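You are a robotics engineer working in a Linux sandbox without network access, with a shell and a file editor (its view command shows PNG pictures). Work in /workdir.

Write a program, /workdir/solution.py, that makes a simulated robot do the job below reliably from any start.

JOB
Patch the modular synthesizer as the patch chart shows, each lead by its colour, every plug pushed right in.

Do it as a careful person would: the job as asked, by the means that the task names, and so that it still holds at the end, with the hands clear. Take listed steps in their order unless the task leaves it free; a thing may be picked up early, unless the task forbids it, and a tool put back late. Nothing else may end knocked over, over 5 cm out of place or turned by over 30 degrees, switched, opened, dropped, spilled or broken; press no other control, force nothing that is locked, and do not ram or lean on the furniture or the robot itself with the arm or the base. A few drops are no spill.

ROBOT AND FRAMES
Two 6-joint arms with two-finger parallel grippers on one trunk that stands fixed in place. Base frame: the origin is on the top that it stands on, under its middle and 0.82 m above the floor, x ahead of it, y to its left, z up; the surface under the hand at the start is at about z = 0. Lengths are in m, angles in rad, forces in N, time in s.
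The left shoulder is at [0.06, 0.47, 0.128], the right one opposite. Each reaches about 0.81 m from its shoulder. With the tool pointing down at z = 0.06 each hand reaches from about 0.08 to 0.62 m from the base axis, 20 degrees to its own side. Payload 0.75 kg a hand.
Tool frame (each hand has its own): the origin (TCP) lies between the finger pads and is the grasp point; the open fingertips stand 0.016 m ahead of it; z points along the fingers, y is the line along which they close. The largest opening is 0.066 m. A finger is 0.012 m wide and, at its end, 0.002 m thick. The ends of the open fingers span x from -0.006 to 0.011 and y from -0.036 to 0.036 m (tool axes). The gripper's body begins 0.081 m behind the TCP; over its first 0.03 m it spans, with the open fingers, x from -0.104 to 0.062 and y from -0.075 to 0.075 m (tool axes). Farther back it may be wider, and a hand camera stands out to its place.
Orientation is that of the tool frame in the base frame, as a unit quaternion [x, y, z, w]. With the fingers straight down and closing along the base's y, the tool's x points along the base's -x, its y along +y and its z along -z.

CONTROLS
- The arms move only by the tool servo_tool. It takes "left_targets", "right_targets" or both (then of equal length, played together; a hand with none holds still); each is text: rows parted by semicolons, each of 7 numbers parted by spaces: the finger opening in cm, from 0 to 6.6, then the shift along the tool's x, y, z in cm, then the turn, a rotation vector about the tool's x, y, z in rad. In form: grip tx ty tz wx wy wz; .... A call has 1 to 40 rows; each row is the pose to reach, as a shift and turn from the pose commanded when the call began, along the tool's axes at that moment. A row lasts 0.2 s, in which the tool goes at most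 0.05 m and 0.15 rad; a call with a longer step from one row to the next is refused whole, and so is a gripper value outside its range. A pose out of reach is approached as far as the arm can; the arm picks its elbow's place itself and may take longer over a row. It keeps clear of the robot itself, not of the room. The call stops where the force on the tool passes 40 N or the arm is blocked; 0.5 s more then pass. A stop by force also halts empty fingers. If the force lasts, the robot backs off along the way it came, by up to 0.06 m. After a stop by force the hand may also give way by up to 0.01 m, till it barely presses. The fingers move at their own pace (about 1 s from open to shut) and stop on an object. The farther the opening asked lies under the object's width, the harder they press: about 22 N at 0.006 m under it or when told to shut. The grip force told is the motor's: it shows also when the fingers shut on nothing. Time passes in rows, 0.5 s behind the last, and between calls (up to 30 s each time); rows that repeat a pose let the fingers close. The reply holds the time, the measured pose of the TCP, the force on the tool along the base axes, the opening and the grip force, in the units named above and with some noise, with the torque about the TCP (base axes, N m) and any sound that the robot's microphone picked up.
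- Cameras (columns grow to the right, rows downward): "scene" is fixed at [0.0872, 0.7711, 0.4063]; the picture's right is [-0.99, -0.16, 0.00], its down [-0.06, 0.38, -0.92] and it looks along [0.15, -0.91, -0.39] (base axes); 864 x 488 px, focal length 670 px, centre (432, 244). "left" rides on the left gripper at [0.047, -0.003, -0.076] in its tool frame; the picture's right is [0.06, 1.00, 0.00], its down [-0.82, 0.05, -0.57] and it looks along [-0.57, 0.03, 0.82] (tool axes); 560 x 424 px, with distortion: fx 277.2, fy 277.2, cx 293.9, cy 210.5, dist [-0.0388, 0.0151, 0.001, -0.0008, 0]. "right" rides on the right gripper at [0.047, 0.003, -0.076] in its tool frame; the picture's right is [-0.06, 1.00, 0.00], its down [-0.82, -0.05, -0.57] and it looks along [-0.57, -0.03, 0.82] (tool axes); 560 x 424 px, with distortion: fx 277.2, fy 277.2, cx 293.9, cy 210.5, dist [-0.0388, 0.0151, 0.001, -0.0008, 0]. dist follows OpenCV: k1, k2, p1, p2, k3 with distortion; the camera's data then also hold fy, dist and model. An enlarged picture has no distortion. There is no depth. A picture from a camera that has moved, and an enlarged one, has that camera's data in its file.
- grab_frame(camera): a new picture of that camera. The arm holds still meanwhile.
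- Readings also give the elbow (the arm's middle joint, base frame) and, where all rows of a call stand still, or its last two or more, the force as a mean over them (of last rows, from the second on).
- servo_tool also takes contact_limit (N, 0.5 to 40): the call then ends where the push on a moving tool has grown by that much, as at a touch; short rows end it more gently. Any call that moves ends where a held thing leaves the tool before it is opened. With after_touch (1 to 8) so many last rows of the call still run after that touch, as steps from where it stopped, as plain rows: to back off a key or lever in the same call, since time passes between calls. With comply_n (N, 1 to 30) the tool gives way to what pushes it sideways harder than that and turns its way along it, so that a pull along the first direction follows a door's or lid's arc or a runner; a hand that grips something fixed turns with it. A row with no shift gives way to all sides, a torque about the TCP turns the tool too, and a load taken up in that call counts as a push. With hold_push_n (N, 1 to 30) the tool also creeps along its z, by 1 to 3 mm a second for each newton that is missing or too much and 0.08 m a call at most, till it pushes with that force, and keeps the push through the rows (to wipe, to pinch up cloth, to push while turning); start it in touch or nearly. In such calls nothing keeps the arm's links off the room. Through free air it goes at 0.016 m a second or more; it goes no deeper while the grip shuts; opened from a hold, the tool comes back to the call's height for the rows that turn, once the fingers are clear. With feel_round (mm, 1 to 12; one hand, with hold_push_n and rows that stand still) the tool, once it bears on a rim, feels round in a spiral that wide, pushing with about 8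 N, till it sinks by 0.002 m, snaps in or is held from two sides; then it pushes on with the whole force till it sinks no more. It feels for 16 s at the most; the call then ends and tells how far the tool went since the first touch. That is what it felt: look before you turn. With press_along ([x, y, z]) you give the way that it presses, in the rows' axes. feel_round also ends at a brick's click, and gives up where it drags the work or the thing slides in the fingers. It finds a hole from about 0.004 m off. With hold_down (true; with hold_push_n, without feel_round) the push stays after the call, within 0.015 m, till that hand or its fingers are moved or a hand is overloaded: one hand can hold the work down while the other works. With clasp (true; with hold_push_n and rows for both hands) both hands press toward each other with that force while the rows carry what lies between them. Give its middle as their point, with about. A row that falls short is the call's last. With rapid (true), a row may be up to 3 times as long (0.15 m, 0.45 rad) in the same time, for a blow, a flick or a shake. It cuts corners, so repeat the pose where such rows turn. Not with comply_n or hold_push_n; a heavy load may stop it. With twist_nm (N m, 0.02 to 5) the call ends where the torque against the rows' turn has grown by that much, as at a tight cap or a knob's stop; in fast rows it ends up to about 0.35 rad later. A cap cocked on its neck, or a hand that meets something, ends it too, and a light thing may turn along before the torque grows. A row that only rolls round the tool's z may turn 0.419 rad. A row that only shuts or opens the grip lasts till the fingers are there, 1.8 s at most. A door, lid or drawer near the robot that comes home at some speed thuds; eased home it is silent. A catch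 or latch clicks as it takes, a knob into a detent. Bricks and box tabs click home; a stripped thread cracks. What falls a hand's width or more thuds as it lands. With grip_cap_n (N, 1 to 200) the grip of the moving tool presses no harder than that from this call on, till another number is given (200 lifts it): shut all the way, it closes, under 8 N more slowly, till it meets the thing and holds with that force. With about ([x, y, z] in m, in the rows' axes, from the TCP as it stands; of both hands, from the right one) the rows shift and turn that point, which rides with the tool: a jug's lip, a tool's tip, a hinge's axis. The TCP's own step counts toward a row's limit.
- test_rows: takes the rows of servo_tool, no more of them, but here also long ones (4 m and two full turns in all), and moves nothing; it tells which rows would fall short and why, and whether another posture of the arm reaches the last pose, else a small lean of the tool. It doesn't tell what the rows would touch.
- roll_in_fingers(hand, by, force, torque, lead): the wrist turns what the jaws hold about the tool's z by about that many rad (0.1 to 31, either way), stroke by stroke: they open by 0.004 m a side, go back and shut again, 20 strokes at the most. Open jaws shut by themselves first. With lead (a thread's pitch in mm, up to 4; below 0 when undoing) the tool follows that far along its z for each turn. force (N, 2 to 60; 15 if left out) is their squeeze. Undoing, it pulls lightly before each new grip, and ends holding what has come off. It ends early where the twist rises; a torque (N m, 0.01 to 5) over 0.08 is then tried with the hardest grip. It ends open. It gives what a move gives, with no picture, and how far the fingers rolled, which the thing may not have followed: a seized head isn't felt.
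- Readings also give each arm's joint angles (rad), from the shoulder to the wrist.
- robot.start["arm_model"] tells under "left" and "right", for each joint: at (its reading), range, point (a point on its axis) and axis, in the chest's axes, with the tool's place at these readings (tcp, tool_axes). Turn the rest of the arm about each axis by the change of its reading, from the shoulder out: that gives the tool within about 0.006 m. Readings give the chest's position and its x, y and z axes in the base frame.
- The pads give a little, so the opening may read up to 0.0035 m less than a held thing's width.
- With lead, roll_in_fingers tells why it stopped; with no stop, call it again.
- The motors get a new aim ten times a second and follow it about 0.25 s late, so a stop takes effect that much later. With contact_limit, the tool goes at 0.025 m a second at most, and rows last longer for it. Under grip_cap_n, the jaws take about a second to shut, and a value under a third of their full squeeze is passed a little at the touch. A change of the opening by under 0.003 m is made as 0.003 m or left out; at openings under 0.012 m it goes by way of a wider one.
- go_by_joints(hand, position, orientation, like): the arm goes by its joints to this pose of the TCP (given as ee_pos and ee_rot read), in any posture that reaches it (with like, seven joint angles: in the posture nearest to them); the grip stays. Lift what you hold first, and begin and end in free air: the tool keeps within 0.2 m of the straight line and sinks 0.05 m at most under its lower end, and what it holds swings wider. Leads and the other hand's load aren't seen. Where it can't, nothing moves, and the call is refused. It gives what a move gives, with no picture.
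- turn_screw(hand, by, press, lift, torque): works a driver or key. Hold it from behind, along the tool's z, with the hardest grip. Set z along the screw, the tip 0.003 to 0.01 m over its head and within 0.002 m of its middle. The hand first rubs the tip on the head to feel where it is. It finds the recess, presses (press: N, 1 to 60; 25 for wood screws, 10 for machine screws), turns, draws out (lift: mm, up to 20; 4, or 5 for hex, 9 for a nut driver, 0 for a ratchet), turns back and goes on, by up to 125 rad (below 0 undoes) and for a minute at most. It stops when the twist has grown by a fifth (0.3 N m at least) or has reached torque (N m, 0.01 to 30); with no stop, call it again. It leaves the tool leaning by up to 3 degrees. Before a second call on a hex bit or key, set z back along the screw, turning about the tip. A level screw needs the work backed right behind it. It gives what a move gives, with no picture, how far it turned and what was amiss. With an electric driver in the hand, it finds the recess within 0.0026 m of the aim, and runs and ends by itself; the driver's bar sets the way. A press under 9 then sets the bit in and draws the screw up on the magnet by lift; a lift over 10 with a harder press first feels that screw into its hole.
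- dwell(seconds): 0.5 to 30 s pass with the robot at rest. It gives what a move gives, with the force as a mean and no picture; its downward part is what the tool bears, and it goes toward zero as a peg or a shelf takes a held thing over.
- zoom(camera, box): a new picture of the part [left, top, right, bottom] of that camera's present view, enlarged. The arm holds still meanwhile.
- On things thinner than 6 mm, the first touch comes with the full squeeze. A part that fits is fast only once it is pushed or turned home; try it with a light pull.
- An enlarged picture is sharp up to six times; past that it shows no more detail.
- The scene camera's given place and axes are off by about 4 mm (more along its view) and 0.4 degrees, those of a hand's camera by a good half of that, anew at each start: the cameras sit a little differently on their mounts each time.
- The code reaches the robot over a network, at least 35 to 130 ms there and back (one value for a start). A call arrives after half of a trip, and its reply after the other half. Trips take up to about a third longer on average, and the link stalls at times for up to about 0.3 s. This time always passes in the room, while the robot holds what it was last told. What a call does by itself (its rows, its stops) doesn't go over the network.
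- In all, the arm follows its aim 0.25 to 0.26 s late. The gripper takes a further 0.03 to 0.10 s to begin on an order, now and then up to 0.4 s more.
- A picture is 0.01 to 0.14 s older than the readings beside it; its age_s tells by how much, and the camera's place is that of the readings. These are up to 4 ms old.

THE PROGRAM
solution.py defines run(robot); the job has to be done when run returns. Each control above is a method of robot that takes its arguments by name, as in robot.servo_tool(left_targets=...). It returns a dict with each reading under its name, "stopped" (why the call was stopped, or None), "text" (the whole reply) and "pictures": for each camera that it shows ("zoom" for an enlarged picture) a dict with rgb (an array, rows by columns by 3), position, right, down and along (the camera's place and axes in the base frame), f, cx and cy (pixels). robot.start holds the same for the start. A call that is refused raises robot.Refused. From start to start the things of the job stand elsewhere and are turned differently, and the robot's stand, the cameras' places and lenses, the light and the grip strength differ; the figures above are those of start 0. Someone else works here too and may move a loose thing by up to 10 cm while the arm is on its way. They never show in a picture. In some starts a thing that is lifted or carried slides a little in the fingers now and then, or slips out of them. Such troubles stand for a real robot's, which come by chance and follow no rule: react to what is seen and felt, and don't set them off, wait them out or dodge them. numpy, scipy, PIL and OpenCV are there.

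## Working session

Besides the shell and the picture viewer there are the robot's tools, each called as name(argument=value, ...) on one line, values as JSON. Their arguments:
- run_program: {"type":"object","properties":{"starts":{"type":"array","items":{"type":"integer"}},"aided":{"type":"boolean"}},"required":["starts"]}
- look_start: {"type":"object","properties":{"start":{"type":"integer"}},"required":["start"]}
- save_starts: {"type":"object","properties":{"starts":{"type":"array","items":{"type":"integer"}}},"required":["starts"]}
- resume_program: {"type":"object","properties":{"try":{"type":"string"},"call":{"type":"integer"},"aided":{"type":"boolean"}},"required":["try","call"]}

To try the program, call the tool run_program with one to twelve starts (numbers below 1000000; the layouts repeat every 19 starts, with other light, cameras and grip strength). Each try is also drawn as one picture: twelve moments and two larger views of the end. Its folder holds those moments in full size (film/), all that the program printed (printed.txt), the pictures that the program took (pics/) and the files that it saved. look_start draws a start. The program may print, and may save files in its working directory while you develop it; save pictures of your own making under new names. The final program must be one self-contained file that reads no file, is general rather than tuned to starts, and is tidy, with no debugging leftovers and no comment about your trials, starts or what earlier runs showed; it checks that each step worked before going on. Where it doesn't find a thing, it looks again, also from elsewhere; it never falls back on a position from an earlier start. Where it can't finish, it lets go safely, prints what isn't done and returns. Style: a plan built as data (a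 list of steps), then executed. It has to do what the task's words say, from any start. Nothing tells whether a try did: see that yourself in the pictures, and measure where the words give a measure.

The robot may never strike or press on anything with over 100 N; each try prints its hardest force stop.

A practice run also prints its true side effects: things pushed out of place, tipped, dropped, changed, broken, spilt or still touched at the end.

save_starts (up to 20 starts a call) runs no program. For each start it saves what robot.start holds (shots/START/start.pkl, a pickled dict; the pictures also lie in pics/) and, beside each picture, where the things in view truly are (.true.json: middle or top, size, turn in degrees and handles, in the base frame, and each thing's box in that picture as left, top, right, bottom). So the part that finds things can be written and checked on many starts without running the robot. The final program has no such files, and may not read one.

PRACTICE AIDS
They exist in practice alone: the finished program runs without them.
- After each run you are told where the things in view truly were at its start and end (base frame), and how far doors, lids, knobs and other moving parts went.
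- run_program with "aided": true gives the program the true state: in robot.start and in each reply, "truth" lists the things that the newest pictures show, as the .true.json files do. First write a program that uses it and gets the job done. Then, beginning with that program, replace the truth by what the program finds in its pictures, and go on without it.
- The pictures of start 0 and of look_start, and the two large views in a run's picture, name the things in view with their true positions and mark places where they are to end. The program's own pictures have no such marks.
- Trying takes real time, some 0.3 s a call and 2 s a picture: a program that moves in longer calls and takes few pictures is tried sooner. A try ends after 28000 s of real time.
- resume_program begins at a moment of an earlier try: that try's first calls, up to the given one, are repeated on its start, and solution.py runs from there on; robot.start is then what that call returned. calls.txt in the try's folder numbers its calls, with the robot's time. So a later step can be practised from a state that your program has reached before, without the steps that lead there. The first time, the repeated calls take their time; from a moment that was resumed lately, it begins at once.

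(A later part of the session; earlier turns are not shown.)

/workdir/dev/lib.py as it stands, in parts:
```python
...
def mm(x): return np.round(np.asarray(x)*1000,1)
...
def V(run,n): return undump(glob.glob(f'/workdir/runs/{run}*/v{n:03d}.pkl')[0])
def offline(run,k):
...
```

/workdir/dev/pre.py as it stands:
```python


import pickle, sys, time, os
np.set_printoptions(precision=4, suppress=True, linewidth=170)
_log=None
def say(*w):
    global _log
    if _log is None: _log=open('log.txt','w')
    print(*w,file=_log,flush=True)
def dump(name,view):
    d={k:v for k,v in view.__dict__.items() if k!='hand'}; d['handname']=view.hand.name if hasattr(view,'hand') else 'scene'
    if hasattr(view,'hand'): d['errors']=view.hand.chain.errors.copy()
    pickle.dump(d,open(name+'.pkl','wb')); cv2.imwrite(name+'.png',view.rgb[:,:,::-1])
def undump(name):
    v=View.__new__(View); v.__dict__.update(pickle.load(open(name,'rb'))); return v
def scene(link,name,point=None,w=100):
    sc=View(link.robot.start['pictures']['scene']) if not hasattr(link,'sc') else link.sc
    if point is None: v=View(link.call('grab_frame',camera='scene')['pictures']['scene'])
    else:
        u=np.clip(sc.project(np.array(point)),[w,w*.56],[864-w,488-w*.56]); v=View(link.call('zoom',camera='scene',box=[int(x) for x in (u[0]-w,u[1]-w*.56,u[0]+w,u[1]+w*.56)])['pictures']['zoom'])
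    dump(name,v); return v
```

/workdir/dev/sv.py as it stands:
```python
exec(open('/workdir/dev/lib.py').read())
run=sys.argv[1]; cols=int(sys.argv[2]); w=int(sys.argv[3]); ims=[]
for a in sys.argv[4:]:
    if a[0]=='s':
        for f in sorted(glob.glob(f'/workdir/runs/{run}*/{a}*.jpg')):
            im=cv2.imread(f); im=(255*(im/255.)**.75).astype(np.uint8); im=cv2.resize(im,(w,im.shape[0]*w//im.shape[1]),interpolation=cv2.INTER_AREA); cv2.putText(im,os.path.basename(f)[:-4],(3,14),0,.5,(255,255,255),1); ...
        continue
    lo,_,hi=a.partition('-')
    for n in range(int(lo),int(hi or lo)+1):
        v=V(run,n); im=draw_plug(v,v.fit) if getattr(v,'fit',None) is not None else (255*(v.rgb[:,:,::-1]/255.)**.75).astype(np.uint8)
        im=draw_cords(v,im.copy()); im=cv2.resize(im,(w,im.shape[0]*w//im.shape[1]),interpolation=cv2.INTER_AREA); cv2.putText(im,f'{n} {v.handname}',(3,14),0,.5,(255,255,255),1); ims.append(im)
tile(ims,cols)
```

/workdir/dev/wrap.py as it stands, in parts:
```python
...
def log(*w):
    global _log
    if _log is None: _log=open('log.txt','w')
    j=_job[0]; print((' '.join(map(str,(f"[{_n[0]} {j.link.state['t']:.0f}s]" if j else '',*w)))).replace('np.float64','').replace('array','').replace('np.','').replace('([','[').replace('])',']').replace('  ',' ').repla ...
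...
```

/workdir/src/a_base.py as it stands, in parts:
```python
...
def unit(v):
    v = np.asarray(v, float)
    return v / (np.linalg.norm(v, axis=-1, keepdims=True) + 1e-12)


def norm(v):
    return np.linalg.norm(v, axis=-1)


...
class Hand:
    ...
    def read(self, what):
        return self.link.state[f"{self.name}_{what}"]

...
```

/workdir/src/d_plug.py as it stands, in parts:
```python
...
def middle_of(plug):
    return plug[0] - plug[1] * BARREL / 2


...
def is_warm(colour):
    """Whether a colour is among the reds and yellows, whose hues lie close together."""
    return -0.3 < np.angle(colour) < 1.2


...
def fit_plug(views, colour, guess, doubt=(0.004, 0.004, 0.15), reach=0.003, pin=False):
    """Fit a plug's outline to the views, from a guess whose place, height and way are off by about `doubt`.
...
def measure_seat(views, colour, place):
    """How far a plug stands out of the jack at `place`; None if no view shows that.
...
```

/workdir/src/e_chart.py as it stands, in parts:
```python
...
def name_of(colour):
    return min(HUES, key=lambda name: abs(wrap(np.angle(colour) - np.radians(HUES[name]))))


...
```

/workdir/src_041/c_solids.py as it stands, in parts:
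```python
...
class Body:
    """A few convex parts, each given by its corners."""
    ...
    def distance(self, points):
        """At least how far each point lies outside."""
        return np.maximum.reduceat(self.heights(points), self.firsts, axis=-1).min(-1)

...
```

```bash
cd /workdir; cat > tmp/o3.py <<'E'
exec(open('/workdir/dev/lib.py').read())
import re
old=likeness
def new(view,colour):
    im=old(view,colour)
    if not is_warm(colour): return im
    wood=np.clip((0.55-view.light)/0.15,0,1)*np.clip((0.85-im)/0.12,0,1)
    return im*(1-wood)
run='041_start21'; job=offline(run,9); lead=[l for l in job.leads if l.name=='orange'][0]
g=(np.array([.286,-.149,.018]),unit([.8,.1,-.6]))
for f in (old,new):
    likeness=f
    for ns in ((245,247),(248,249),(247,251),(248,251),(241,243)):
        vs=[V(run,n) for n in ns]; p,sh=fit_plug(vs,lead.colour,fit_plug(vs,lead.colour,g,reach=.004)[0]); print(ns,mm(p[0]),np.round(p[1],2),np.round(sh[0],2))
for run in ('041_start21','041_start33','041_start27','041_start28'):
    for l in open(f'runs/{run}/log.txt'):
        m=re.search(r'(measure|seat \w+) \[([\d,]+)\]',l)
        if not m: continue
        vs=[V(run,int(n)) for n in m[2].split(',')]; c=vs[0].colour
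        if not is_warm(c): continue
        r=[]
        for f in (old,new):
            likeness=f
            if m[1]=='measure':
                p,sh=fit_plug(vs,c,fit_plug(vs,c,vs[0].guess,reach=.004)[0]); r.append((p,sh[0]))
            else: r.append(measure_seat(vs,c,vs[0].guess[0]))
        if m[1]=='measure':
            d=norm(r[0][0][0]-r[1][0][0])
            if d>.0003 or np.abs(r[0][1]-r[1][1]).max()>.08: print(run,m[0],name_of(c),mm(d),np.round(r[0][1],2),np.round(r[1][1],2))
        elif (r[0] is None)!=(r[1] is None) or (r[0] and abs(r[0]-r[1])>.0001): print(run,m[0],r)
E
OMP_NUM_THREADS=1 python3 tmp/o3.py
```

```text
(245, 247) [ 289.  -150.2   15.1] [ 0.88  0.07 -0.48] [0.08 0.23]
(248, 249) [ 288.3 -150.4   15.1] [ 0.87  0.06 -0.48] [0.32 0.1 ]
(247, 251) [ 288.8 -150.4   15.5] [ 0.9   0.02 -0.43] [0.27 0.33]
(248, 251) [ 287.9 -150.9   16.8] [ 0.78  0.11 -0.61] [0.32 0.38]
(241, 243) [ 286. -149.   18.] [ 0.8  0.1 -0.6] [0. 0.]
(245, 247) [ 287.9 -149.6   18.8] [ 0.8   0.07 -0.6 ] [0.83 0.3 ]
(248, 249) [ 287.5 -148.5   16.8] [ 0.89  0.04 -0.46] [0.5  0.32]
(247, 251) [ 286.7 -148.4   16.9] [ 0.76  0.11 -0.64] [0.32 0.43]
(248, 251) [ 287.  -151.7   26.8] [ 0.83  0.07 -0.56] [0.68 0.85]
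(241, 243) [ 286.3 -149.9   18.4] [ 0.7   0.07 -0.71] [0.37 0.35]
041_start21 measure [26,25] red 0.3 [0.95 0.97] [1.   0.93]
041_start21 measure [27,28] red 0.1 [0.8  0.75] [0.92 0.77]
041_start21 measure [29,30] red 0.2 [0.96 0.85] [0.84 0.87]
041_start21 measure [32,33] red 0.6 [0.74 0.75] [0.68 0.81]
041_start21 seat red [34,35] [np.float64(-0.0003847473943789474), np.float64(-5.805321261760643e-05)]
041_start21 seat red [36,37] [np.float64(-0.00025097010574869766), np.float64(2.4639599854329314e-05)]
041_start21 seat red [48,49] [np.float64(-8.631711531666836e-05), np.float64(9.554708636596437e-05)]
041_start21 seat red [50,51] [np.float64(-0.0003221474241146688), np.float64(-1.3874294221206951e-05)]
041_start21 measure [59,58] yellow 2.6 [0.93 1.  ] [0.75 0.97]
041_start21 measure [60,61] yellow 1.9 [0.9  0.85] [0.96 0.57]
041_start21 measure [63,64] yellow 0.5 [0.59 0.95] [0.46 1.  ]
041_start21 seat yellow [65,66] [np.float64(-0.0003251345431554836), np.float64(-8.924725527758443e-05)]
041_start21 seat yellow [67,68] [np.float64(-0.00026909840889391065), np.float64(-0.0001260569575277197)]
041_start21 measure [78,77] yellow 0.3 [0.93 0.95] [0.87 0.97]
041_start21 seat yellow [89,90] [np.float64(-0.00040079484627393233), np.float64(6.513579617764206e-05)]
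041_start21 seat yellow [91,92] [np.float64(-7.784080016483286e-05), np.float64(0.00018156187139517846)]
041_start21 measure [221,220] orange 0.8 [0.93 0.98] [0.83 1.  ]
041_start21 measure [222,223] orange 0.2 [0.9  0.24] [0.88 0.43]
041_start21 measure [226,227] orange 0.3 [0.87 0.8 ] [0.96 0.65]
041_start21 seat orange [238,239] [np.float64(-0.00026356968802430936), np.float64(-7.627830904174265e-05)]
041_start21 measure [341,340] orange 11.8 [0.32 0.12] [0.2 0.2]
041_start21 measure [409,410,411] orange 2.3 [0.17 0.   0.13] [0.12 0.   0.1 ]
041_start21 seat green [530,531] [np.float64(0.00035831196451699063), np.float64(0.0007938563188136308)]
041_start21 seat purple [530,531] [np.float64(0.00035831196451699063), np.float64(0.0007938563188136308)]
041_start21 seat orange [530,531] [np.float64(0.00035831196451699063), np.float64(0.0007938563188136308)]
041_start21 measure [540,539] orange 0.6 [0.93 1.  ] [0.97 1.  ]
041_start21 measure [544,545] orange 0.5 [0.66 0.94] [0.64 1.  ]
041_start21 seat orange [546,547] [np.float64(-0.00022642671371777764), np.float64(2.317594914541532e-05)]
041_start21 seat yellow [570,571] [np.float64(0.0007124249294845064), np.float64(0.0005122765386354339)]
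041_start21 seat blue [570,571] [np.float64(0.0007124249294845064), np.float64(0.0005122765386354339)]
041_start21 seat green [570,571] [np.float64(0.0007124249294845064), np.float64(0.0005122765386354339)]
041_start21 seat purple [570,571] [np.float64(0.0007124249294845064), np.float64(0.0005122765386354339)]
041_start21 seat orange [570,571] [np.float64(0.0007124249294845064), np.float64(0.0005122765386354339)]
041_start21 seat green [572,573] [np.float64(-1.573285890774101e-06), np.float64(0.00015236664681485268)]
041_start21 seat purple [572,573] [np.float64(-1.573285890774101e-06), np.float64(0.00015236664681485268)]
041_start21 seat orange [572,573] [np.float64(-1.573285890774101e-06), np.float64(0.00015236664681485268)]
041_start33 measure [28,29] red 0.8 [0.97 0.65] [0.98 0.65]
041_start33 measure [31,32] red 0.0 [0.84 0.59] [0.94 0.71]
041_start33 seat red [33,34] [np.float64(-0.0007950661636941386), np.float64(-0.0005933852183928473)]
041_start33 measure [41,40] red 0.4 [1.   0.98] [1.   0.95]
041_start33 measure [42,43] red 0.1 [0.92 0.98] [0.93 0.86]
041_start33 measure [45,46] red 0.4 [0.82 0.68] [0.82 0.79]
041_start33 seat red [47,48] [np.float64(-0.0002276863992245852), np.float64(-0.00012051375517371093)]
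041_start33 seat red [49,50] [np.float64(-0.0001795899135809617), np.float64(-1.7735866711544174e-05)]
041_start33 measure [55,54] yellow 2.2 [0.88 0.98] [0.77 0.97]
041_start33 measure [56,57] yellow 0.5 [0.92 0.75] [0.96 0.6 ]
041_start33 measure [59,60] yellow 0.5 [0.78 0.88] [0.62 0.98]
041_start33 seat yellow [63,64] [np.float64(-0.00010664524260932742), np.float64(4.9743680405795604e-05)]
041_start33 measure [80,81] yellow 0.4 [0.63 0.95] [0.53 0.97]
041_start33 seat yellow [82,83] [np.float64(-0.00023450044822935154), np.float64(-8.073641296740819e-05)]
041_start33 measure [158,157] orange 1.7 [0.87 0.98] [0.83 0.98]
041_start33 measure [159,160] orange 0.2 [0.57 0.72] [0.67 0.8 ]
041_start33 measure [161,162] orange 0.7 [0.88 0.88] [1.   0.87]
041_start33 measure [167,168] orange 0.5 [0.8  0.64] [0.54 0.97]
041_start33 seat orange [169,170] [np.float64(-0.0004234491228672921), np.float64(-0.00014627359225541023)]
041_start33 seat orange [171,172] [np.float64(-7.700249288693228e-05), np.float64(9.72891909006568e-05)]
041_start33 measure [239,238] orange 0.8 [0.28 0.18] [0.28 0.15]
041_start33 measure [287,286] orange 1.3 [0.3  0.12] [0.28 0.13]
041_start33 seat orange [442,443] [np.float64(-0.0002385136024233743), np.float64(-4.139737035043292e-05)]
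041_start33 seat orange [444,445] [np.float64(-0.00025614670783935534), np.float64(-7.584426885939508e-05)]
041_start33 seat yellow [451,452] [np.float64(-0.00011709710053840403), np.float64(9.372927203607148e-05)]
041_start33 seat blue [451,452] [np.float64(-0.00011709710053840403), np.float64(9.372927203607148e-05)]
041_start33 seat green [451,452] [np.float64(-0.00011709710053840403), np.float64(9.372927203607148e-05)]
041_start33 seat purple [451,452] [np.float64(-0.00011709710053840403), np.float64(9.372927203607148e-05)]
041_start33 seat orange [451,452] [np.float64(-0.00011709710053840403), np.float64(9.372927203607148e-05)]
041_start27 measure [29,30] red 0.2 [0.78 0.76] [0.8  0.92]
041_start27 seat red [33,34] [np.float64(-0.00020865186191892232), np.float64(-3.008890823191432e-05)]
041_start27 measure [40,39] red 0.2 [0.9  0.97] [0.73 1.  ]
041_start27 seat red [55,56] [np.float64(-0.00013745504105325268), np.float64(0.00023286844613571236)]
041_start27 measure [70,69] yellow 0.5 [0.93 0.97] [0.83 0.97]
041_start27 measure [71,72] yellow 0.5 [0.84 0.98] [0.9 1. ]
041_start27 measure [76,77] yellow 0.7 [0.51 0.81] [0.58 0.85]
041_start27 seat yellow [78,79] [np.float64(-0.0004737535624012336), np.float64(0.00010654123942095348)]
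041_start27 seat yellow [80,81] [np.float64(-0.0005637783032923782), np.float64(-0.000135322745689892)]
041_start27 measure [91,92] yellow 0.2 [0.79 0.81] [0.65 0.76]
041_start27 seat yellow [93,94] [np.float64(-0.0002993777152448217), np.float64(-4.487878480427185e-05)]
041_start27 seat yellow [95,96] [np.float64(-0.00022928671303182324), np.float64(-6.64883733358275e-05)]
041_start27 measure [237,236] orange 0.6 [0.85 0.98] [0.92 1.  ]
041_start27 measure [238,239] orange 0.2 [0.81 0.7 ] [0.72 0.72]
041_start27 measure [240,241] orange 0.4 [0.95 0.82] [0.97 0.7 ]
041_start27 measure [248,249] orange 0.2 [0.81 0.85] [0.71 0.88]
041_start27 seat orange [250,251] [np.float64(-0.00029300532664208734), np.float64(-2.3857157568710208e-05)]
041_start27 seat orange [268,269] [np.float64(-0.000350605911363832), np.float64(-0.0001981873109795501)]
041_start27 seat orange [270,271] [np.float64(-0.0002594807848613455), np.float64(5.0376146608691746e-05)]
041_start27 seat yellow [316,317] [np.float64(-0.00010588224547185277), np.float64(4.5240934660080445e-06)]
041_start27 seat blue [316,317] [np.float64(-0.00010588224547185277), np.float64(4.5240934660080445e-06)]
041_start27 seat green [316,317] [np.float64(-0.00010588224547185277), np.float64(4.5240934660080445e-06)]
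041_start27 seat purple [316,317] [np.float64(-0.00010588224547185277), np.float64(4.5240934660080445e-06)]
041_start27 seat orange [316,317] [np.float64(-0.00010588224547185277), np.float64(4.5240934660080445e-06)]
041_start27 seat green [318,319] [np.float64(-9.303652860455716e-05), np.float64(8.611943772100783e-05)]
041_start27 seat purple [318,319] [np.float64(-9.303652860455716e-05), np.float64(8.611943772100783e-05)]
041_start27 seat orange [318,319] [np.float64(-9.303652860455716e-05), np.float64(8.611943772100783e-05)]
041_start28 measure [25,24] red 0.4 [0.97 0.9 ] [1.  0.9]
041_start28 measure [26,27] red 0.4 [0.96 0.7 ] [0.96 0.65]
041_start28 seat red [36,37] [np.float64(-0.00013056066892885507), np.float64(0.00022268233366316142)]
041_start28 seat red [38,39] [np.float64(-0.00015951601203685606), np.float64(0.0003009088595415689)]
041_start28 measure [44,43] red 0.1 [0.95 0.98] [0.85 0.95]
041_start28 seat red [50,51] [np.float64(-0.0002976408328747536), np.float64(3.169556840074833e-06)]
041_start28 seat red [52,53] [np.float64(-0.00012416360263623957), np.float64(0.00020653121111553416)]
041_start28 measure [58,57] yellow 4.4 [0.9  0.98] [0.77 0.97]
041_start28 measure [59,60] yellow 3.8 [0.95 0.65] [0.88 0.59]
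041_start28 measure [62,63] yellow 0.8 [0.65 0.57] [0.79 0.79]
041_start28 seat yellow [64,65] [np.float64(0.0006105956815240648), np.float64(0.000415251178711315)]
041_start28 measure [64,65] yellow 4.9 [0.42 0.64] [0.29 0.68]
041_start28 measure [66,67] yellow 0.6 [0.1  0.67] [0.14 0.77]
041_start28 seat yellow [68,69] [np.float64(4.719637615996364e-05), np.float64(-6.262997201203491e-05)]
041_start28 measure [68,69] yellow 4.2 [0.08 0.64] [0.04 0.66]
041_start28 measure [70,71] yellow 0.7 [0.07 0.65] [0.02 0.74]
041_start28 measure [79,78] yellow 1.6 [0.82 0.17] [0.91 0.37]
041_start28 measure [83,84] yellow 0.9 [0.45 0.62] [0.56 0.78]
041_start28 measure [83,84,85] yellow 1.1 [0.4  0.6  0.47] [0.47 0.79 0.92]
041_start28 seat yellow [88,89] [np.float64(0.001846614686745858), np.float64(0.0025337232418971983)]
041_start28 seat yellow [94,95] [np.float64(0.0025256030616379772), np.float64(0.002724889611516842)]
041_start28 measure [96,97] yellow 0.4 [0.85 0.93] [0.87 0.98]
041_start28 seat yellow [98,99] [np.float64(-0.0006053909454939443), np.float64(-0.00022643084899157118)]
041_start28 seat yellow [100,101] [np.float64(-0.00022233119170474158), np.float64(-5.165884994043357e-05)]
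041_start28 measure [106,105] yellow 2.7 [0.93 0.98] [0.82 0.9 ]
041_start28 measure [107,108] yellow 3.4 [0.96 0.7 ] [0.88 0.71]
041_start28 seat yellow [112,113] [np.float64(-0.0002497412534955279), np.float64(-4.553320399339894e-05)]
041_start28 measure [198,197] orange 1.5 [0.97 0.87] [0.97 0.82]
041_start28 measure [199,200] orange 0.3 [0.82 0.79] [0.92 0.83]
041_start28 measure [201,202] orange 1.2 [0.97 0.88] [0.98 0.87]
041_start28 measure [209,210] orange 0.4 [0.64 0.72] [0.64 0.86]
041_start28 seat orange [211,212] [np.float64(-0.00017632597771765138), np.float64(3.4668796462068024e-05)]
041_start28 seat orange [213,214] [np.float64(-6.371730941645559e-05), np.float64(0.00017089476184255561)]
041_start28 measure [224,223] orange 0.3 [0.98 0.87] [1.   0.97]
041_start28 seat orange [230,231] [np.float64(-0.00046042448728650723), np.float64(8.86553361128424e-05)]
041_start28 seat orange [232,233] [np.float64(-0.00034404629060844766), np.float64(-0.00022471911996440816)]
041_start28 seat yellow [279,280] [np.float64(-0.0005196163679015188), np.float64(-6.331321778682564e-05)]
041_start28 seat blue [279,280] [np.float64(-0.0005196163679015188), np.float64(-6.331321778682564e-05)]
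041_start28 seat green [279,280] [np.float64(-0.0005196163679015188), np.float64(-6.331321778682564e-05)]
041_start28 seat purple [279,280] [np.float64(-0.0005196163679015188), np.float64(-6.331321778682564e-05)]
041_start28 seat orange [279,280] [np.float64(-0.0005196163679015188), np.float64(-6.331321778682564e-05)]
```

```bash
cd /workdir; cat > tmp/o4.py <<'E'
exec(open('/workdir/dev/lib.py').read())
import re
for f in sorted(glob.glob('runs/04[1]*/log.txt')+glob.glob('runs/036*/log.txt')):
    run=f.split('/')[1]; job=offline(run,0); B=Body([job.chart]); out=[]
    for l in open(f):
        if 'search' in l:
            for a,b,s in re.findall(r'\[(-?[\d.]+,-?[\d.]+,-?[\d.]+)\],\[([^\]]*)\],([\d.]+)',l):
                m=middle_of((np.array(eval(a))/1000,unit(eval(b)))); d=B.distance(m)
                if -.002<d<.04: out.append((l.split()[3][:2],int(m[2]*1000),int(d*1000)))
    print(run,str(out).replace(' ','').replace("'",''))
E
python3 tmp/o4.py; grep -n "def chart_corners" -A22 src/e_chart.py
```

```text
036_start19 []
036_start20 [(gr,48,0),(gr,48,0),(gr,48,-1)]
036_start23 [(bl,49,0),(pu,27,-1),(pu,27,-1)]
036_start29 []
041_start21 [(bl,55,5),(bl,54,4),(pu,27,1),(or,108,0),(or,107,-1),(or,110,0)]
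041_start27 [(pu,30,2),(pu,26,0),(pu,144,1),(pu,144,1),(pu,144,1),(pu,141,-1),(pu,32,3)]
041_start28 []
041_start32 [(or,32,4),(or,21,-1),(gr,48,0)]
041_start33 [(or,110,8),(or,110,1),(or,109,0),(or,108,0),(or,108,0),(or,109,3),(or,106,0),(or,105,0),(or,108,2),(or,108,2),(or,105,0),(or,108,0),(or,109,0),(or,109,0),(or,109,0),(or,110,0),(or,111,1),(or,110,0),(or,30,1),(or,30,1),(or,30,1),(gr,143,0),(gr,140,-1),(gr,142,0),(or,110,1),(or,109,1)]
041_start35 []
67:def chart_corners(readings, middle):
68-    """The corners of a box round the chart, from its discs as seen in several views."""
69-    places = [view.place for view, _ in readings]
70-    discs = np.array([nearest_point(places, [view.rays([pixels[jack]])[0] for view, pixels in readings], middle)
71-                      for jack in JACKS])
72-    across, down, _ = np.linalg.lstsq(np.c_[np.array(list(JACKS)), np.ones(len(JACKS))], discs, rcond=None)[0]
73-    back = unit(np.cross(across, down))
74-    return discs.mean(0) + box((-3.8, 3.8), (-4.2, 5.0), (-0.003, 0.08)) @ np.array([across, down, back])
```

```bash
cd /workdir; sed -n 322,430p runs/041_start21/log.txt | grep -v "trace" | cut -c1-190
```

```text
[896 1451s] plug_in purple (4,1)
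[896 1451s] pick_up purple (4,1)
[896 1451s]  grasp left ((12.4),'[14.6 0. 18. ][60. 0.]',(0.024)) {'left': (2.2),'right': (0.4)}
[896 1451s]  grasp right None {'left': (2.2),'right': (0.4)}
[903 1469s]  measure [158,157] ([375.6,28.6,21.4],[ 0.29,-0.27,-0.92],'d',[-2.3,1.2,0.2],[0.98,0.9 ])
[903 1469s]  grasp left ((19.8),'[10.9 0. 24.1][36. 0.]',(0.015)) {'left': (2.2),'right': (0.4)}
[903 1469s]  grasp right None {'left': (2.2),'right': (0.4)}
[903 1469s] pull_free purple
[917 1503s]  search purple [159,160,161] [[377.0,26.0,23.0],[0.4,-0.4,-0.8],0.9)]
[917 1503s]  measure [159,160,161] None
[923 1517s]  cord width right 0.0 19.2 [302.8 11.3 119.5] [-0.1  0.58 -0.81]
[924 1518s]  cord width right 0.0 19.3 [302.7 11.5 119.4] [-0.1  0.58 -0.81]
[925 1519s]  cord end (0.0,19.3)
[926 1523s] SAY purple lead,jack (4,1): the right hand has missed the cord; trying again
[926 1523s] recover purple (4,1)
[929 1526s] survey
[940 1550s]  place_panel (True,[288.2,10.4, 4.4])
[940 1550s]  search purple [162,163,164] []
[943 1558s]  search purple [162,163,164,165] [[378.0,26.0,23.0],[0.4,-0.4,-0.8],0.77)]
[946 1565s]  search purple [162,163,164,165,166] [[378.0,26.0,23.0],[0.4,-0.4,-0.8],0.77),[470.0,173.0,36.0],[-0.4,-0.5,0.7],0.74)]
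[946 1565s] pick_up purple (4,1)
[946 1565s]  grasp left ((14.8),'[14.6 0. 18. ][60. 0.]',(0.024)) {'left': (2.0),'right': (0.3)}
[946 1565s]  grasp right ((6.6),'[15.9 0. 16.9][75. 0.]',(0.015)) {'left': (2.0),'right': (0.3)}
[953 1584s]  measure [168,167] ([376.,29.5,21. ],[ 0.3,-0.26,-0.92],'d',[-2.4,3.3,-1.5],[0.97,0.93])
[953 1584s]  grasp left ((22.8),'[10.9 0. 24.1][36. 0.]',(0.024)) {'left': (2.0),'right': (0.3)}
[953 1584s]  grasp right None {'left': (2.0),'right': (0.3)}
[955 1593s]  route left pick_up 35 brush [(34,(0.9))] stretch 0
[966 1611s]  miss left [ 2.8 1.8 -0.3] [5.3,-2.6,0.0]
[970 1615s]  miss left [2.7 1.8 0.1] [4.4,-0.1,-3.8]
[974 1619s]  miss left [2.6 1.6 0.3] [8.1,-1.3,0.6]
[978 1623s]  miss left [2.4 1.4 0.5] [6.3,3.1,-2.9]
[982 1626s]  miss left [2.2 0.9 0.5] [12.6,-0.3,2.6]
[983 1628s]  grip force 25.4
[983 1628s]  close_on ('left','[10.9 0. 24.1][36. 0.]','w',0.0086,'at',[373.2,31.,48.6],'z',[-0.28,-0.14,-0.95],'err',[ 0.2,-4.6,2.1])
[985 1629s] set_plug left purple (4,1)
[985 1629s] SAY purple lead,jack (4,1): the left hand can't reach jack (4,1); trying again
[985 1629s] recover purple (4,1)
[988 1632s] set_plug left purple (4,1)
[988 1632s] SAY purple lead,jack (4,1): the left hand can't reach jack (4,1); trying again
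[988 1632s] recover purple (4,1)
[991 1635s] set_plug left purple (4,1)
[991 1635s] SAY purple lead,jack (4,1): the left hand can't reach jack (4,1); trying again
[991 1635s] recover purple (4,1)
[994 1638s] set_plug left purple (4,1)
[994 1638s] SAY purple lead,jack (4,1): the left hand can't reach jack (4,1); trying again
[994 1638s] recover purple (4,1)
[997 1641s] lay_down left purple
[997 1641s]  route left g 34 brush [(0,(1.5)),(1,(1.4)),(2,(1.1)),(33,(0.9))] stretch 0.191
[1002 1654s] survey
[1002 1654s]  route left survey 29 brush [(0,(5.2)),(1,(3.2)),(2,(1.8)),(3,(1.4))] stretch 0
[1014 1681s]  place_panel (True,[288.2,10.4, 4.4])
[1014 1681s]  search purple [169,170,171] [[417.0,-26.0,17.0],[0.1,-1.0,-0.1],0.8),[559.0,-92.0,124.0],[0.4,-0.0,-0.9],0.79)]
[1014 1681s] pick_up purple (4,1)
[1014 1681s]  grasp left ((6.5),'[-12.3  0.  20.5][-60.  0.]',(0.024)) {'left': (2.2),'right': (0.3)}
[1014 1681s]  grasp right ((2.9),'[-9.7 0. 13.5][-90.  0.]',(0.024)) {'left': (2.2),'right': (0.3)}
[1022 1699s]  measure [173,172] ([417.1,-25.4,12.2],[ 0.14,-0.94,-0.3 ],'d',[-0.3,0.9,-4.6],[1.,0.93])
[1022 1699s]  grasp left ((7.6),'[14.6 0. 18. ][60. 0.]',(0.024)) {'left': (2.2),'right': (0.3)}
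[1022 1699s]  grasp right ((2.6),'[-9.7 0. 11.5][-90.  0.]',(0.024)) {'left': (2.2),'right': (0.3)}
[1031 1710s]  miss right [-1.3 1.1 -1.6] [-2.0,-0.8,2.5]
[1036 1715s]  grip force 24.3
[1036 1715s]  close_on ('right','[-9.7 0. 11.5][-90.  0.]','w',0.0086,'at',[416.7,-19.4,26.5],'z',[-0.04,0.3,-0.95],'err',[0.4,0.2,0.4])
[1038 1716s] hand_over right purple (4,1)
[1048 1733s]  measure [174,175] ([435.2,-34.2,221.5],[0.88,0.36,0.3 ],'d',[-2.6,-2.5,-1.5],[0.86,0.82])
[1048 1733s] SAY purple lead,jack (4,1): the plug has shifted in the fingers; trying again
[1048 1733s] recover purple (4,1)
[1051 1736s] hand_over right purple (4,1)
[1059 1743s]  measure [176,177] ([423.,-60.2,231.4],[0.8,0.47,0.37],'d',[0.9,1.1,1.4],[0.79,0.8 ])
[1066 1751s]  grip force 25.3
[1066 1751s]  close_on ('left','[10.6 0. 15.8][-120.  0.]','w',0.0023,'at',[432.5,-46.2,239.6],'z',[ 0.06,-0.91,-0.41],'err',[ 0.2,-0.4,-0.1])
[1070 1755s] hand_over left purple (4,1)
[1079 1773s]  measure [178,179] ([402.5, 1.9,237. ],[0.21,0.98,0.05],'d',[ 0.5,-0.9,0.8],[0.98,0.83])
[1086 1781s]  grip force 25.3
[1086 1781s]  close_on ('right','[ 8.8 0. 23.3][25. 0.]','w',0.009,'at',[397.7,-22.3,237.1],'z',[-0.18,0.97,-0.17],'err',[-1.3,0.4,0.3])
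[1090 1784s] set_plug right purple (4,1)
[1101 1803s]  measure [181,182] ([269.5,-63.2,73.3],[-0.,-0.06,-1. ],'d',[ 0.5,-0.9,-1.7],[0.76,0.85])
[1101 1803s]  pin [181,182] True dtip [-0.1 0.3 -0.1] [0.8 0.7] [1. 0.8] shift [[-0.4,-0. ],[-0.4,-0. ]]
[1101 1803s]  sight_pin ('right','[10.4 -0.5 24.5][28. 0.]')
[1110 1817s]  sink [269. -61.1 58.3] [267.9 -61.5 53.1]
[1112 1819s]  push ((9.0),[2.2,1.8,6.8]
[1112 1819s]  enter (True,(9.0),[2.2,1.8,6.8],'x',[ 0.,-0.89,-0.46])
[1119 1827s]  push ((3.3),[5.8,8.1,22.2]
[1122 1828s]  seat purple [183,184] 3.6
[1122 1828s]  measure [183,184] ([268.3,-62.3,57.5],[ 0.02,0.01,-1. ],'d',[-0.1,-0.4,-0.1],[0.81,0.82])
[1127 1834s]  push ((3.3),[0.8,1.7,17.2]
[1130 1835s]  seat purple [185,186] 3.7
[1130 1835s]  measure [185,186] ([268.3,-62.3,57.6],[ 0.02,0.01,-1. ],'d',[-0.1,-0.4,-0.2],[0.83,0.8 ])
[1135 1842s]  push ((3.4),[2.6,4.4,20.6]
[1138 1842s]  seat purple [187,188] 3.5
[1138 1842s]  measure [187,188] ([268.2,-62.4,57.5],[ 0.02,0.01,-1. ],'d',[-0.1,-0.5,-0. ],[0.81,0.8 ])
[1143 1849s]  push ((3.3),[1.9,3.7,20.4]
[1146 1850s]  seat purple [189,190] 4.3
[1146 1850s]  measure [189,190] ([268.2,-62.5,58.3],[ 0.02,0.,-1. ],'d',[-0.1,-0.5,0. ],[0.81,0.85])
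[1146 1850s] draw_out right purple (4,1)
[1148 1854s] lay_down right purple
[1154 1864s] SAY purple lead,jack (4,1): the purple plug jams in jack (4,1); trying again
[1154 1864s] recover purple (4,1)
[1157 1867s] survey
[1168 1888s]  place_panel (True,[288.2,10.4, 4.4])
```

```bash
cd /workdir; grep -n "draw_out" runs/04*/log.txt runs/036*/log.txt runs/034*/log.txt | cut -c1-100; for r in 21 27 28 32 33 35; do grep -B9 "draw_out" runs/041_start$r/log.txt | grep "seat\|push" | cut -c1-100; done; python3 dev/sv.py 041_start21 4 420 181-184 189-190 s1148
```

```text
runs/041_start21/log.txt:425:[1146 1850s] draw_out right purple (4,1)
runs/041_start27/log.txt:229:[645 1097s] draw_out right blue (1,2)
runs/041_start28/log.txt:126:[365 535s] draw_out left yellow (2,0)
runs/041_start35/log.txt:187:[570 902s] draw_out right blue (1,2)
runs/034_start16/log.txt:308:[1024 1625s] draw_out right purple (3,1)
runs/034_start16/log.txt:511:[1611 2548s] draw_out right orange (3,2)
[1127 1834s]  push ((3.3),[0.8,1.7,17.2]
[1130 1835s]  seat purple [185,186] 3.7
[1135 1842s]  push ((3.4),[2.6,4.4,20.6]
[1138 1842s]  seat purple [187,188] 3.5
[1143 1849s]  push ((3.3),[1.9,3.7,20.4]
[1146 1850s]  seat purple [189,190] 4.3
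[626 1080s]  push ((2.0),[3.4,5.7,13.2]
[629 1081s]  seat blue [113,114] 2.1
[634 1088s]  push ((2.0),[5.4,10.9,17.6]
[637 1089s]  seat blue [115,116] 1.8
[642 1096s]  push ((1.7),[3.0,8.6,15.5]
[645 1097s]  seat blue [117,118] 1.6
[354 526s]  push ((5.3),[4.4,-9.2,17.8]
[357 527s]  seat yellow [68,69] 5.6
[362 534s]  push ((5.3),[4.6,-11.0,19.7]
[365 535s]  seat yellow [70,71] 5.5
[551 886s]  push ((3.2),[1.9,7.2,21.3]
[554 887s]  seat blue [95,96] 3.5
[559 893s]  push ((2.5),[1.9,9.4,19.6]
[562 894s]  seat blue [97,98] 3.6
[567 901s]  push ((3.1),[1.6,8.5,18.2]
[570 902s]  seat blue [99,100] 3.6
```

View /workdir/tmp/m.png

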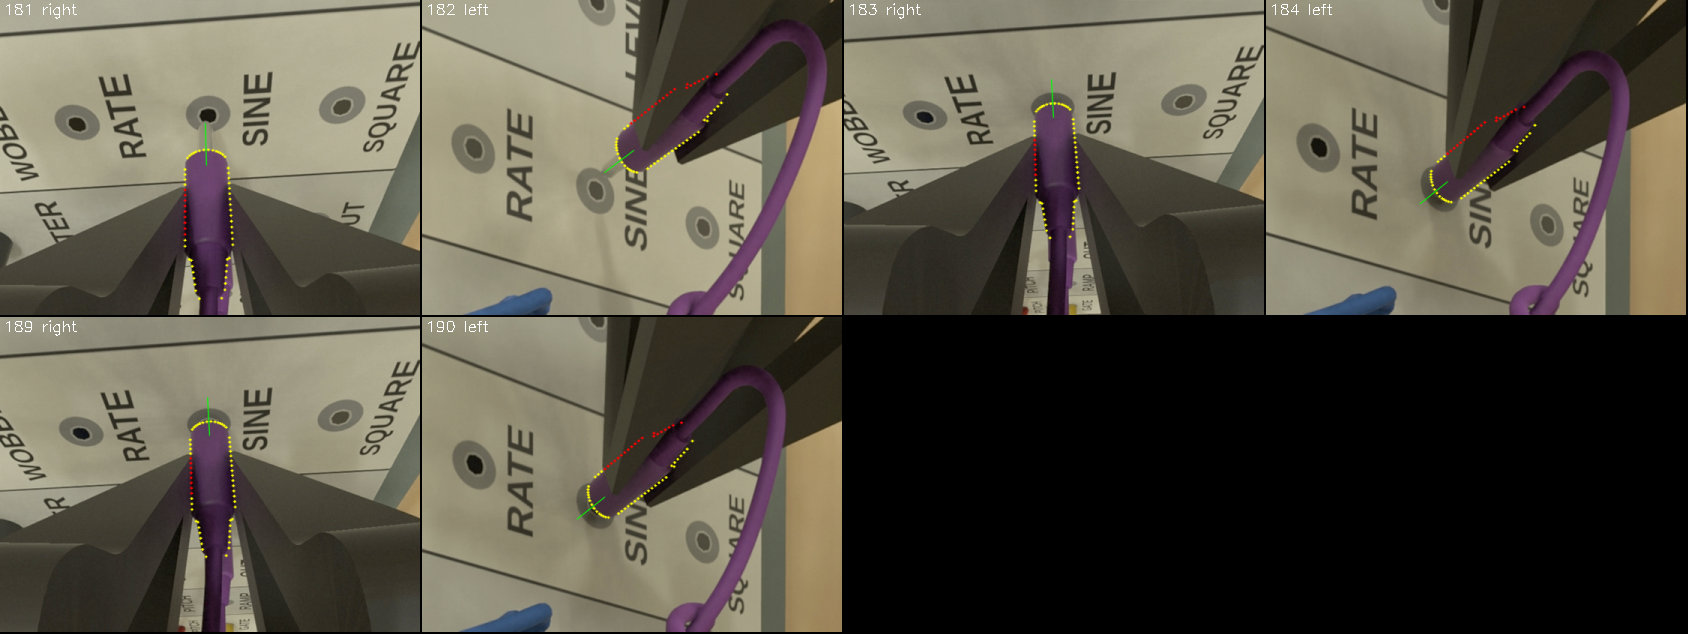

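```bash
cd /workdir; python3 dev/sv.py 041_start27 4 420 111-112 117-118; cp tmp/m.png tmp/a.png; python3 dev/sv.py 041_start28 4 420 62-63 70-71;  cp tmp/m.png tmp/b.png; python3 dev/sv.py 041_start35 4 420 91-92 99-100; python3 -c "
import cv2,numpy as np
cv2.imwrite('tmp/m.png',np.vstack([cv2.imread('tmp/'+n+'.png') for n in 'abm']))"; for r in 27 28 35; do grep -B22 "draw_out" runs/041_start$r/log.txt | grep "sight\|enter\|push" | cut -c1-120;  grep -A45 "draw_out" runs/041_start$r/log.txt | grep "sight\|enter\|push" | cut -c1-120; echo; done
```

```text
[607 1057s]  sight_pin ('right','[ 9.3 -0.7 23.2][26. 0.]')
[611 1064s]  push ((6.4),[2.6,4.6,5.6]
[611 1064s]  enter (True,(6.4),[2.6,4.6,5.6],'x',[-0.38,-0.82,-0.44])
[618 1072s]  push ((2.1),[8.7,11.1,17.3]
[626 1080s]  push ((2.0),[3.4,5.7,13.2]
[634 1088s]  push ((2.0),[5.4,10.9,17.6]
[642 1096s]  push ((1.7),[3.0,8.6,15.5]
[759 1286s]  sight_pin ('right','[ 9.7 -0.7 24.2][26. 0.]')
[765 1295s]  push ((9.3),[2.2,1.8,6.4]
[765 1295s]  enter (True,(9.3),[2.2,1.8,6.4],'x',[ 0.16,-0.88,-0.44])
[770 1301s]  push ((-0.3),[7.1,11.7,18.1]

[325 492s]  sight_pin ('left','[ 8.8 0.1 21.6][29. -0.]')
[331 501s]  push ((10.1),[1.2,-3.7,6.2]
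[331 501s]  enter (True,(10.1),[1.2,-3.7,6.2],'x',[ 0.,0.87,-0.48])
[338 509s]  push ((3.1),[3.6,-5.1,19.6]
[346 518s]  push ((1.9),[9.0,-15.1,13.7]
[354 526s]  push ((5.3),[4.4,-9.2,17.8]
[362 534s]  push ((5.3),[4.6,-11.0,19.7]
[460 693s]  sight_pin ('left','[ 8.7 0.1 22.6][26. 0.]')
[470 709s]  push ((5.9),[1.2,-0.6,5.7]
[470 709s]  enter (True,(5.9),[1.2,-0.6,5.7],'x',[-0.,0.9,-0.43])
[477 717s]  push ((1.8),[2.0,-1.7,20.6]

[528 859s]  sight_pin ('right','[ 7.5 0.1 22.6][27. -0.]')
[536 870s]  push ((9.1),[-0.7,1.3,6.4]
[536 870s]  enter (True,(9.1),[-0.7,1.3,6.4],'x',[-0.23,-0.86,-0.45])
[543 878s]  push ((3.3),[-0.9,7.3,20.4]
[551 886s]  push ((3.2),[1.9,7.2,21.3]
[559 893s]  push ((2.5),[1.9,9.4,19.6]
[567 901s]  push ((3.1),[1.6,8.5,18.2]
[687 1112s]  sight_pin ('right','[ 9.  0.3 30.1][25. -0.]')
[690 1118s]  enter (True,(10.5),[-6.1,-10.1,1.2],'x',[ 0.87,-0.23,-0.43])
[693 1122s]  push ((-0.1),[0.3,-0.3,15.5]
```

View /workdir/tmp/m.png

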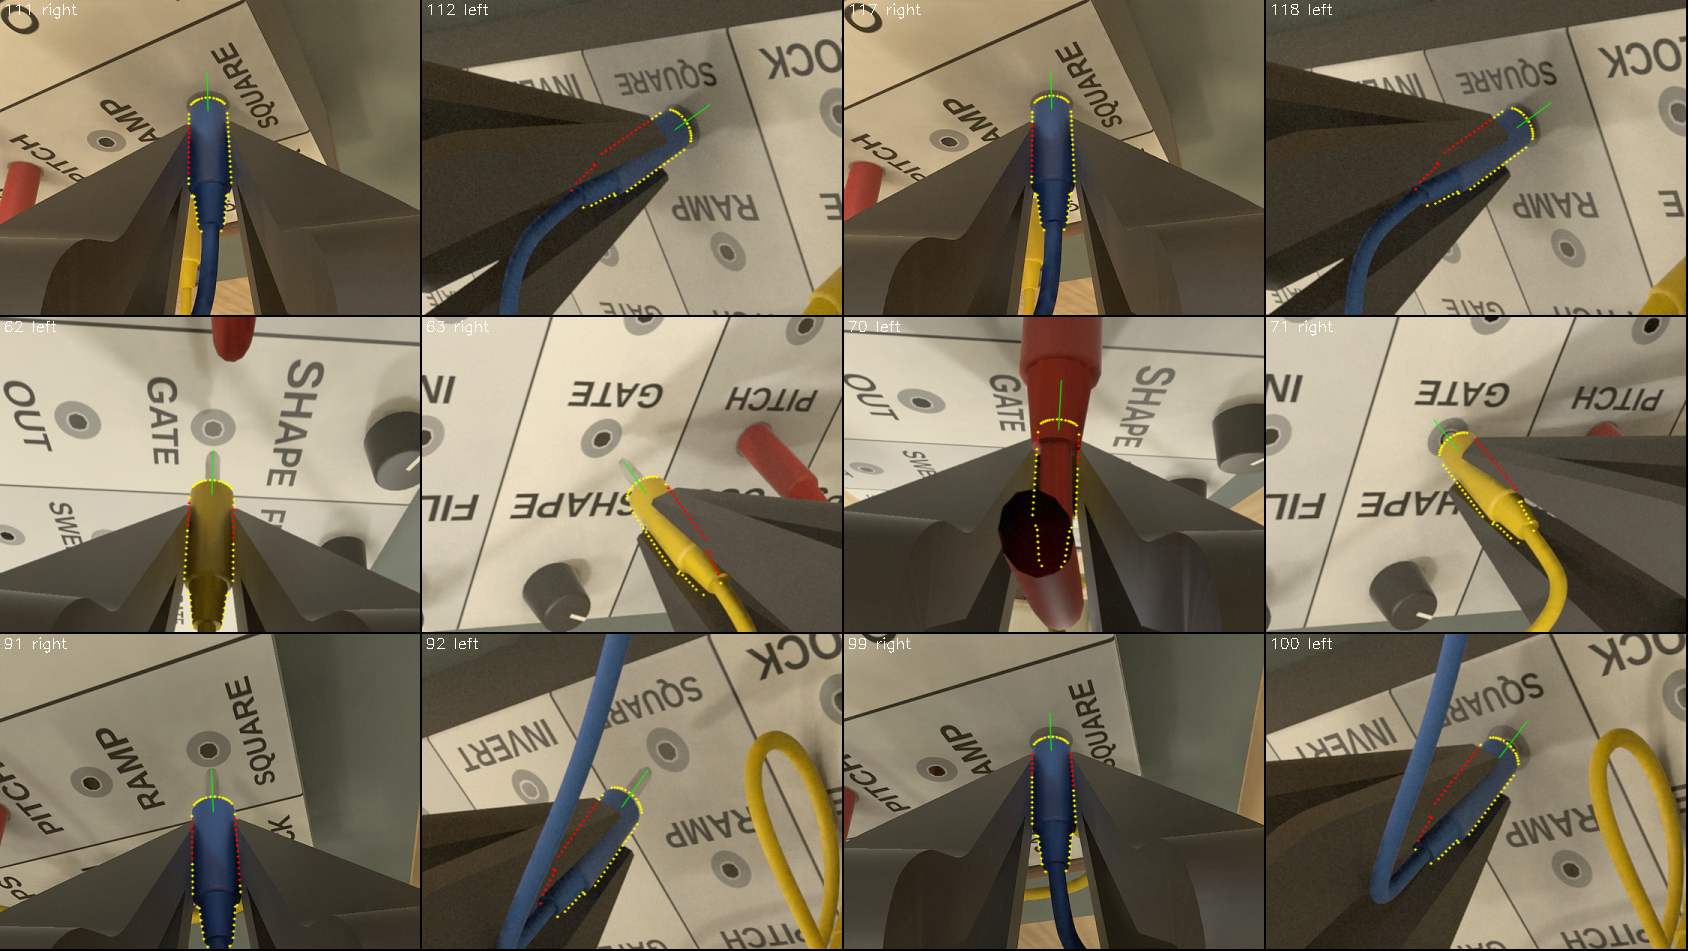

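```bash
cd /workdir; cat > tmp/o5.py <<'E'
import glob,re,numpy as np
rows=[]
def vec(s): return np.array([float(x) for x in s.replace(' ',',').split(',') if x])
for f in sorted(glob.glob('runs/03[46]*/log.txt')+glob.glob('runs/041*/log.txt')+glob.glob('runs/029*/log.txt')+glob.glob('runs/027*/log.txt')):
    cur=None
    for l in open(f):
        m=re.search(r'set_plug (\w+) (\w+) (\(.*\))',l)
        if m: hand,col,jack=m.groups(); cur=None
        m=re.search(r'sink \[(.*?)\]',l)
        if m: at=vec(m[1])/1000
        m=re.search(r"sight_pin .*'\[(.*?)\]\[(.*?)\]",l)
        if m: hold=vec(m[1]),vec(m[2])
        m=re.search(r"enter \(True,\((.*?)\),\[(.*?)\],'x',\[(.*?)\]",l)
        if m:
            x=vec(m[3]); h=x[:2]/np.linalg.norm(x[:2]); s=np.array([.06,.47 if hand=='left' else -.47])-at[:2]; r=np.linalg.norm(s); s/=r
            cur=dict(run=f[5:16],hand=hand,jack=jack,h=h,r=r,ang=np.degrees(np.arctan2(s[0]*h[1]-s[1]*h[0],s@h))*(1 if hand=='left' else -1),s=s,p=[],hold=hold); rows.append(cur)
        m=re.search(r"\] +push \(\((.*?)\),\[(.*?)\]",l)
        if m and cur is not None: cur['p'].append((float(m[1]),vec(m[2])))
        if 'survey' in l or 'SAY' in l: cur=None
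rows=[r for r in rows if r['p']]
for lo,hi in ((0,15),(15,30),(30,45),(45,60),(60,80),(80,110),(110,180)):
    R=[r for r in rows if lo<=abs(r['ang'])<hi]
    if R: print(lo,hi,len(R),'first h>1:',sum(r['p'][0][0]>1 for r in R),'>=3 pushes',sum(len(r['p'])>=3 for r in R),'F along heading',np.round(np.mean([r['p'][0][1][:2]@r['h'] for r in R]),1),'F to shoulder',np.round(np.mean([r['p'][0][1][:2]@r['s'] for r in R]),1),'Fz',np.round(np.mean([r['p'][0][1][2] for r in R]),1))
for lo,hi in ((0,.35),(.35,.4),(.4,.45),(.45,.5),(.5,.55),(.55,.7)):
    R=[r for r in rows if lo<=r['r']<hi]
    if R: print('r',lo,hi,len(R),'first h>1:',sum(r['p'][0][0]>1 for r in R),'>=3 pushes',sum(len(r['p'])>=3 for r in R),'F to shoulder',np.round(np.mean([r['p'][0][1][:2]@r['s'] for r in R]),1))
for r in rows:
    if r['p'][0][0]>1: print(r['run'],r['hand'],r['jack'],int(r['ang']),round(r['r'],2),r['hold'][0],r['hold'][1],[(h,round(float(F[:2]@r['s'])),round(F[2])) for h,F in r['p']])
E
python3 tmp/o5.py
```

```text
0 15 57 first h>1: 4 >=3 pushes 4 F along heading -5.2 F to shoulder -5.3 Fz 16.7
15 30 62 first h>1: 5 >=3 pushes 5 F along heading -5.1 F to shoulder -5.7 Fz 16.3
30 45 49 first h>1: 0 >=3 pushes 0 F along heading -3.3 F to shoulder -4.9 Fz 16.1
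45 60 29 first h>1: 0 >=3 pushes 0 F along heading -0.0 F to shoulder -1.5 Fz 14.3
60 80 30 first h>1: 0 >=3 pushes 0 F along heading 1.1 F to shoulder -1.4 Fz 15.0
80 110 28 first h>1: 0 >=3 pushes 0 F along heading 1.5 F to shoulder -1.4 Fz 16.0
110 180 17 first h>1: 0 >=3 pushes 0 F along heading 2.8 F to shoulder -3.1 Fz 18.0
r 0 0.35 10 first h>1: 0 >=3 pushes 0 F to shoulder -2.6
r 0.35 0.4 38 first h>1: 1 >=3 pushes 1 F to shoulder -3.4
r 0.4 0.45 52 first h>1: 1 >=3 pushes 2 F to shoulder -4.2
r 0.45 0.5 55 first h>1: 2 >=3 pushes 2 F to shoulder -3.6
r 0.5 0.55 42 first h>1: 5 >=3 pushes 4 F to shoulder -3.7
r 0.55 0.7 75 first h>1: 0 >=3 pushes 0 F to shoulder -4.6
027_start31 right (1,2) -2 0.51 [ 6.7 -0.5 23. ] [26. -0.] [(1.2, -9, 18)]
027_start31 right (4,1) -9 0.39 [10.6 -0.5 28.6] [25.  0.] [(4.1, -1, 22), (4.0, -10, 19), (3.9, -11, 20)]
029_start8/ right (1,0) -16 0.52 [ 8.1 -0.7 23.3] [24. -0.] [(3.1, -14, 26), (3.4, -3, 20), (-0.4, -9, 20)]
034_start16 right (3,1) 17 0.44 [ 7.4  0.3 21.2] [29. -1.] [(4.2, -8, 20), (3.5, -2, 15), (3.5, -5, 18), (3.3, -8, 20)]
041_start21 right (4,1) -27 0.46 [10.4 -0.5 24.5] [28.  0.] [(3.3, -10, 22), (3.3, -2, 17), (3.4, -5, 21), (3.3, -4, 20)]
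041_start27 right (1,2) 0 0.49 [ 9.3 -0.7 23.2] [26.  0.] [(2.1, -14, 17), (2.0, -7, 13), (2.0, -12, 18), (1.7, -9, 16)]
041_start28 left (2,0) -25 0.53 [ 8.8  0.1 21.6] [29. -0.] [(3.1, -6, 20), (1.9, -18, 14), (5.3, -10, 18), (5.3, -12, 20)]
041_start28 left (2,0) -25 0.53 [ 8.7  0.1 22.6] [26.  0.] [(1.8, -2, 21)]
041_start35 right (1,2) -4 0.51 [ 7.5  0.1 22.6] [27. -0.] [(3.3, -7, 20), (3.2, -7, 21), (2.5, -9, 20), (3.1, -9, 18)]
```

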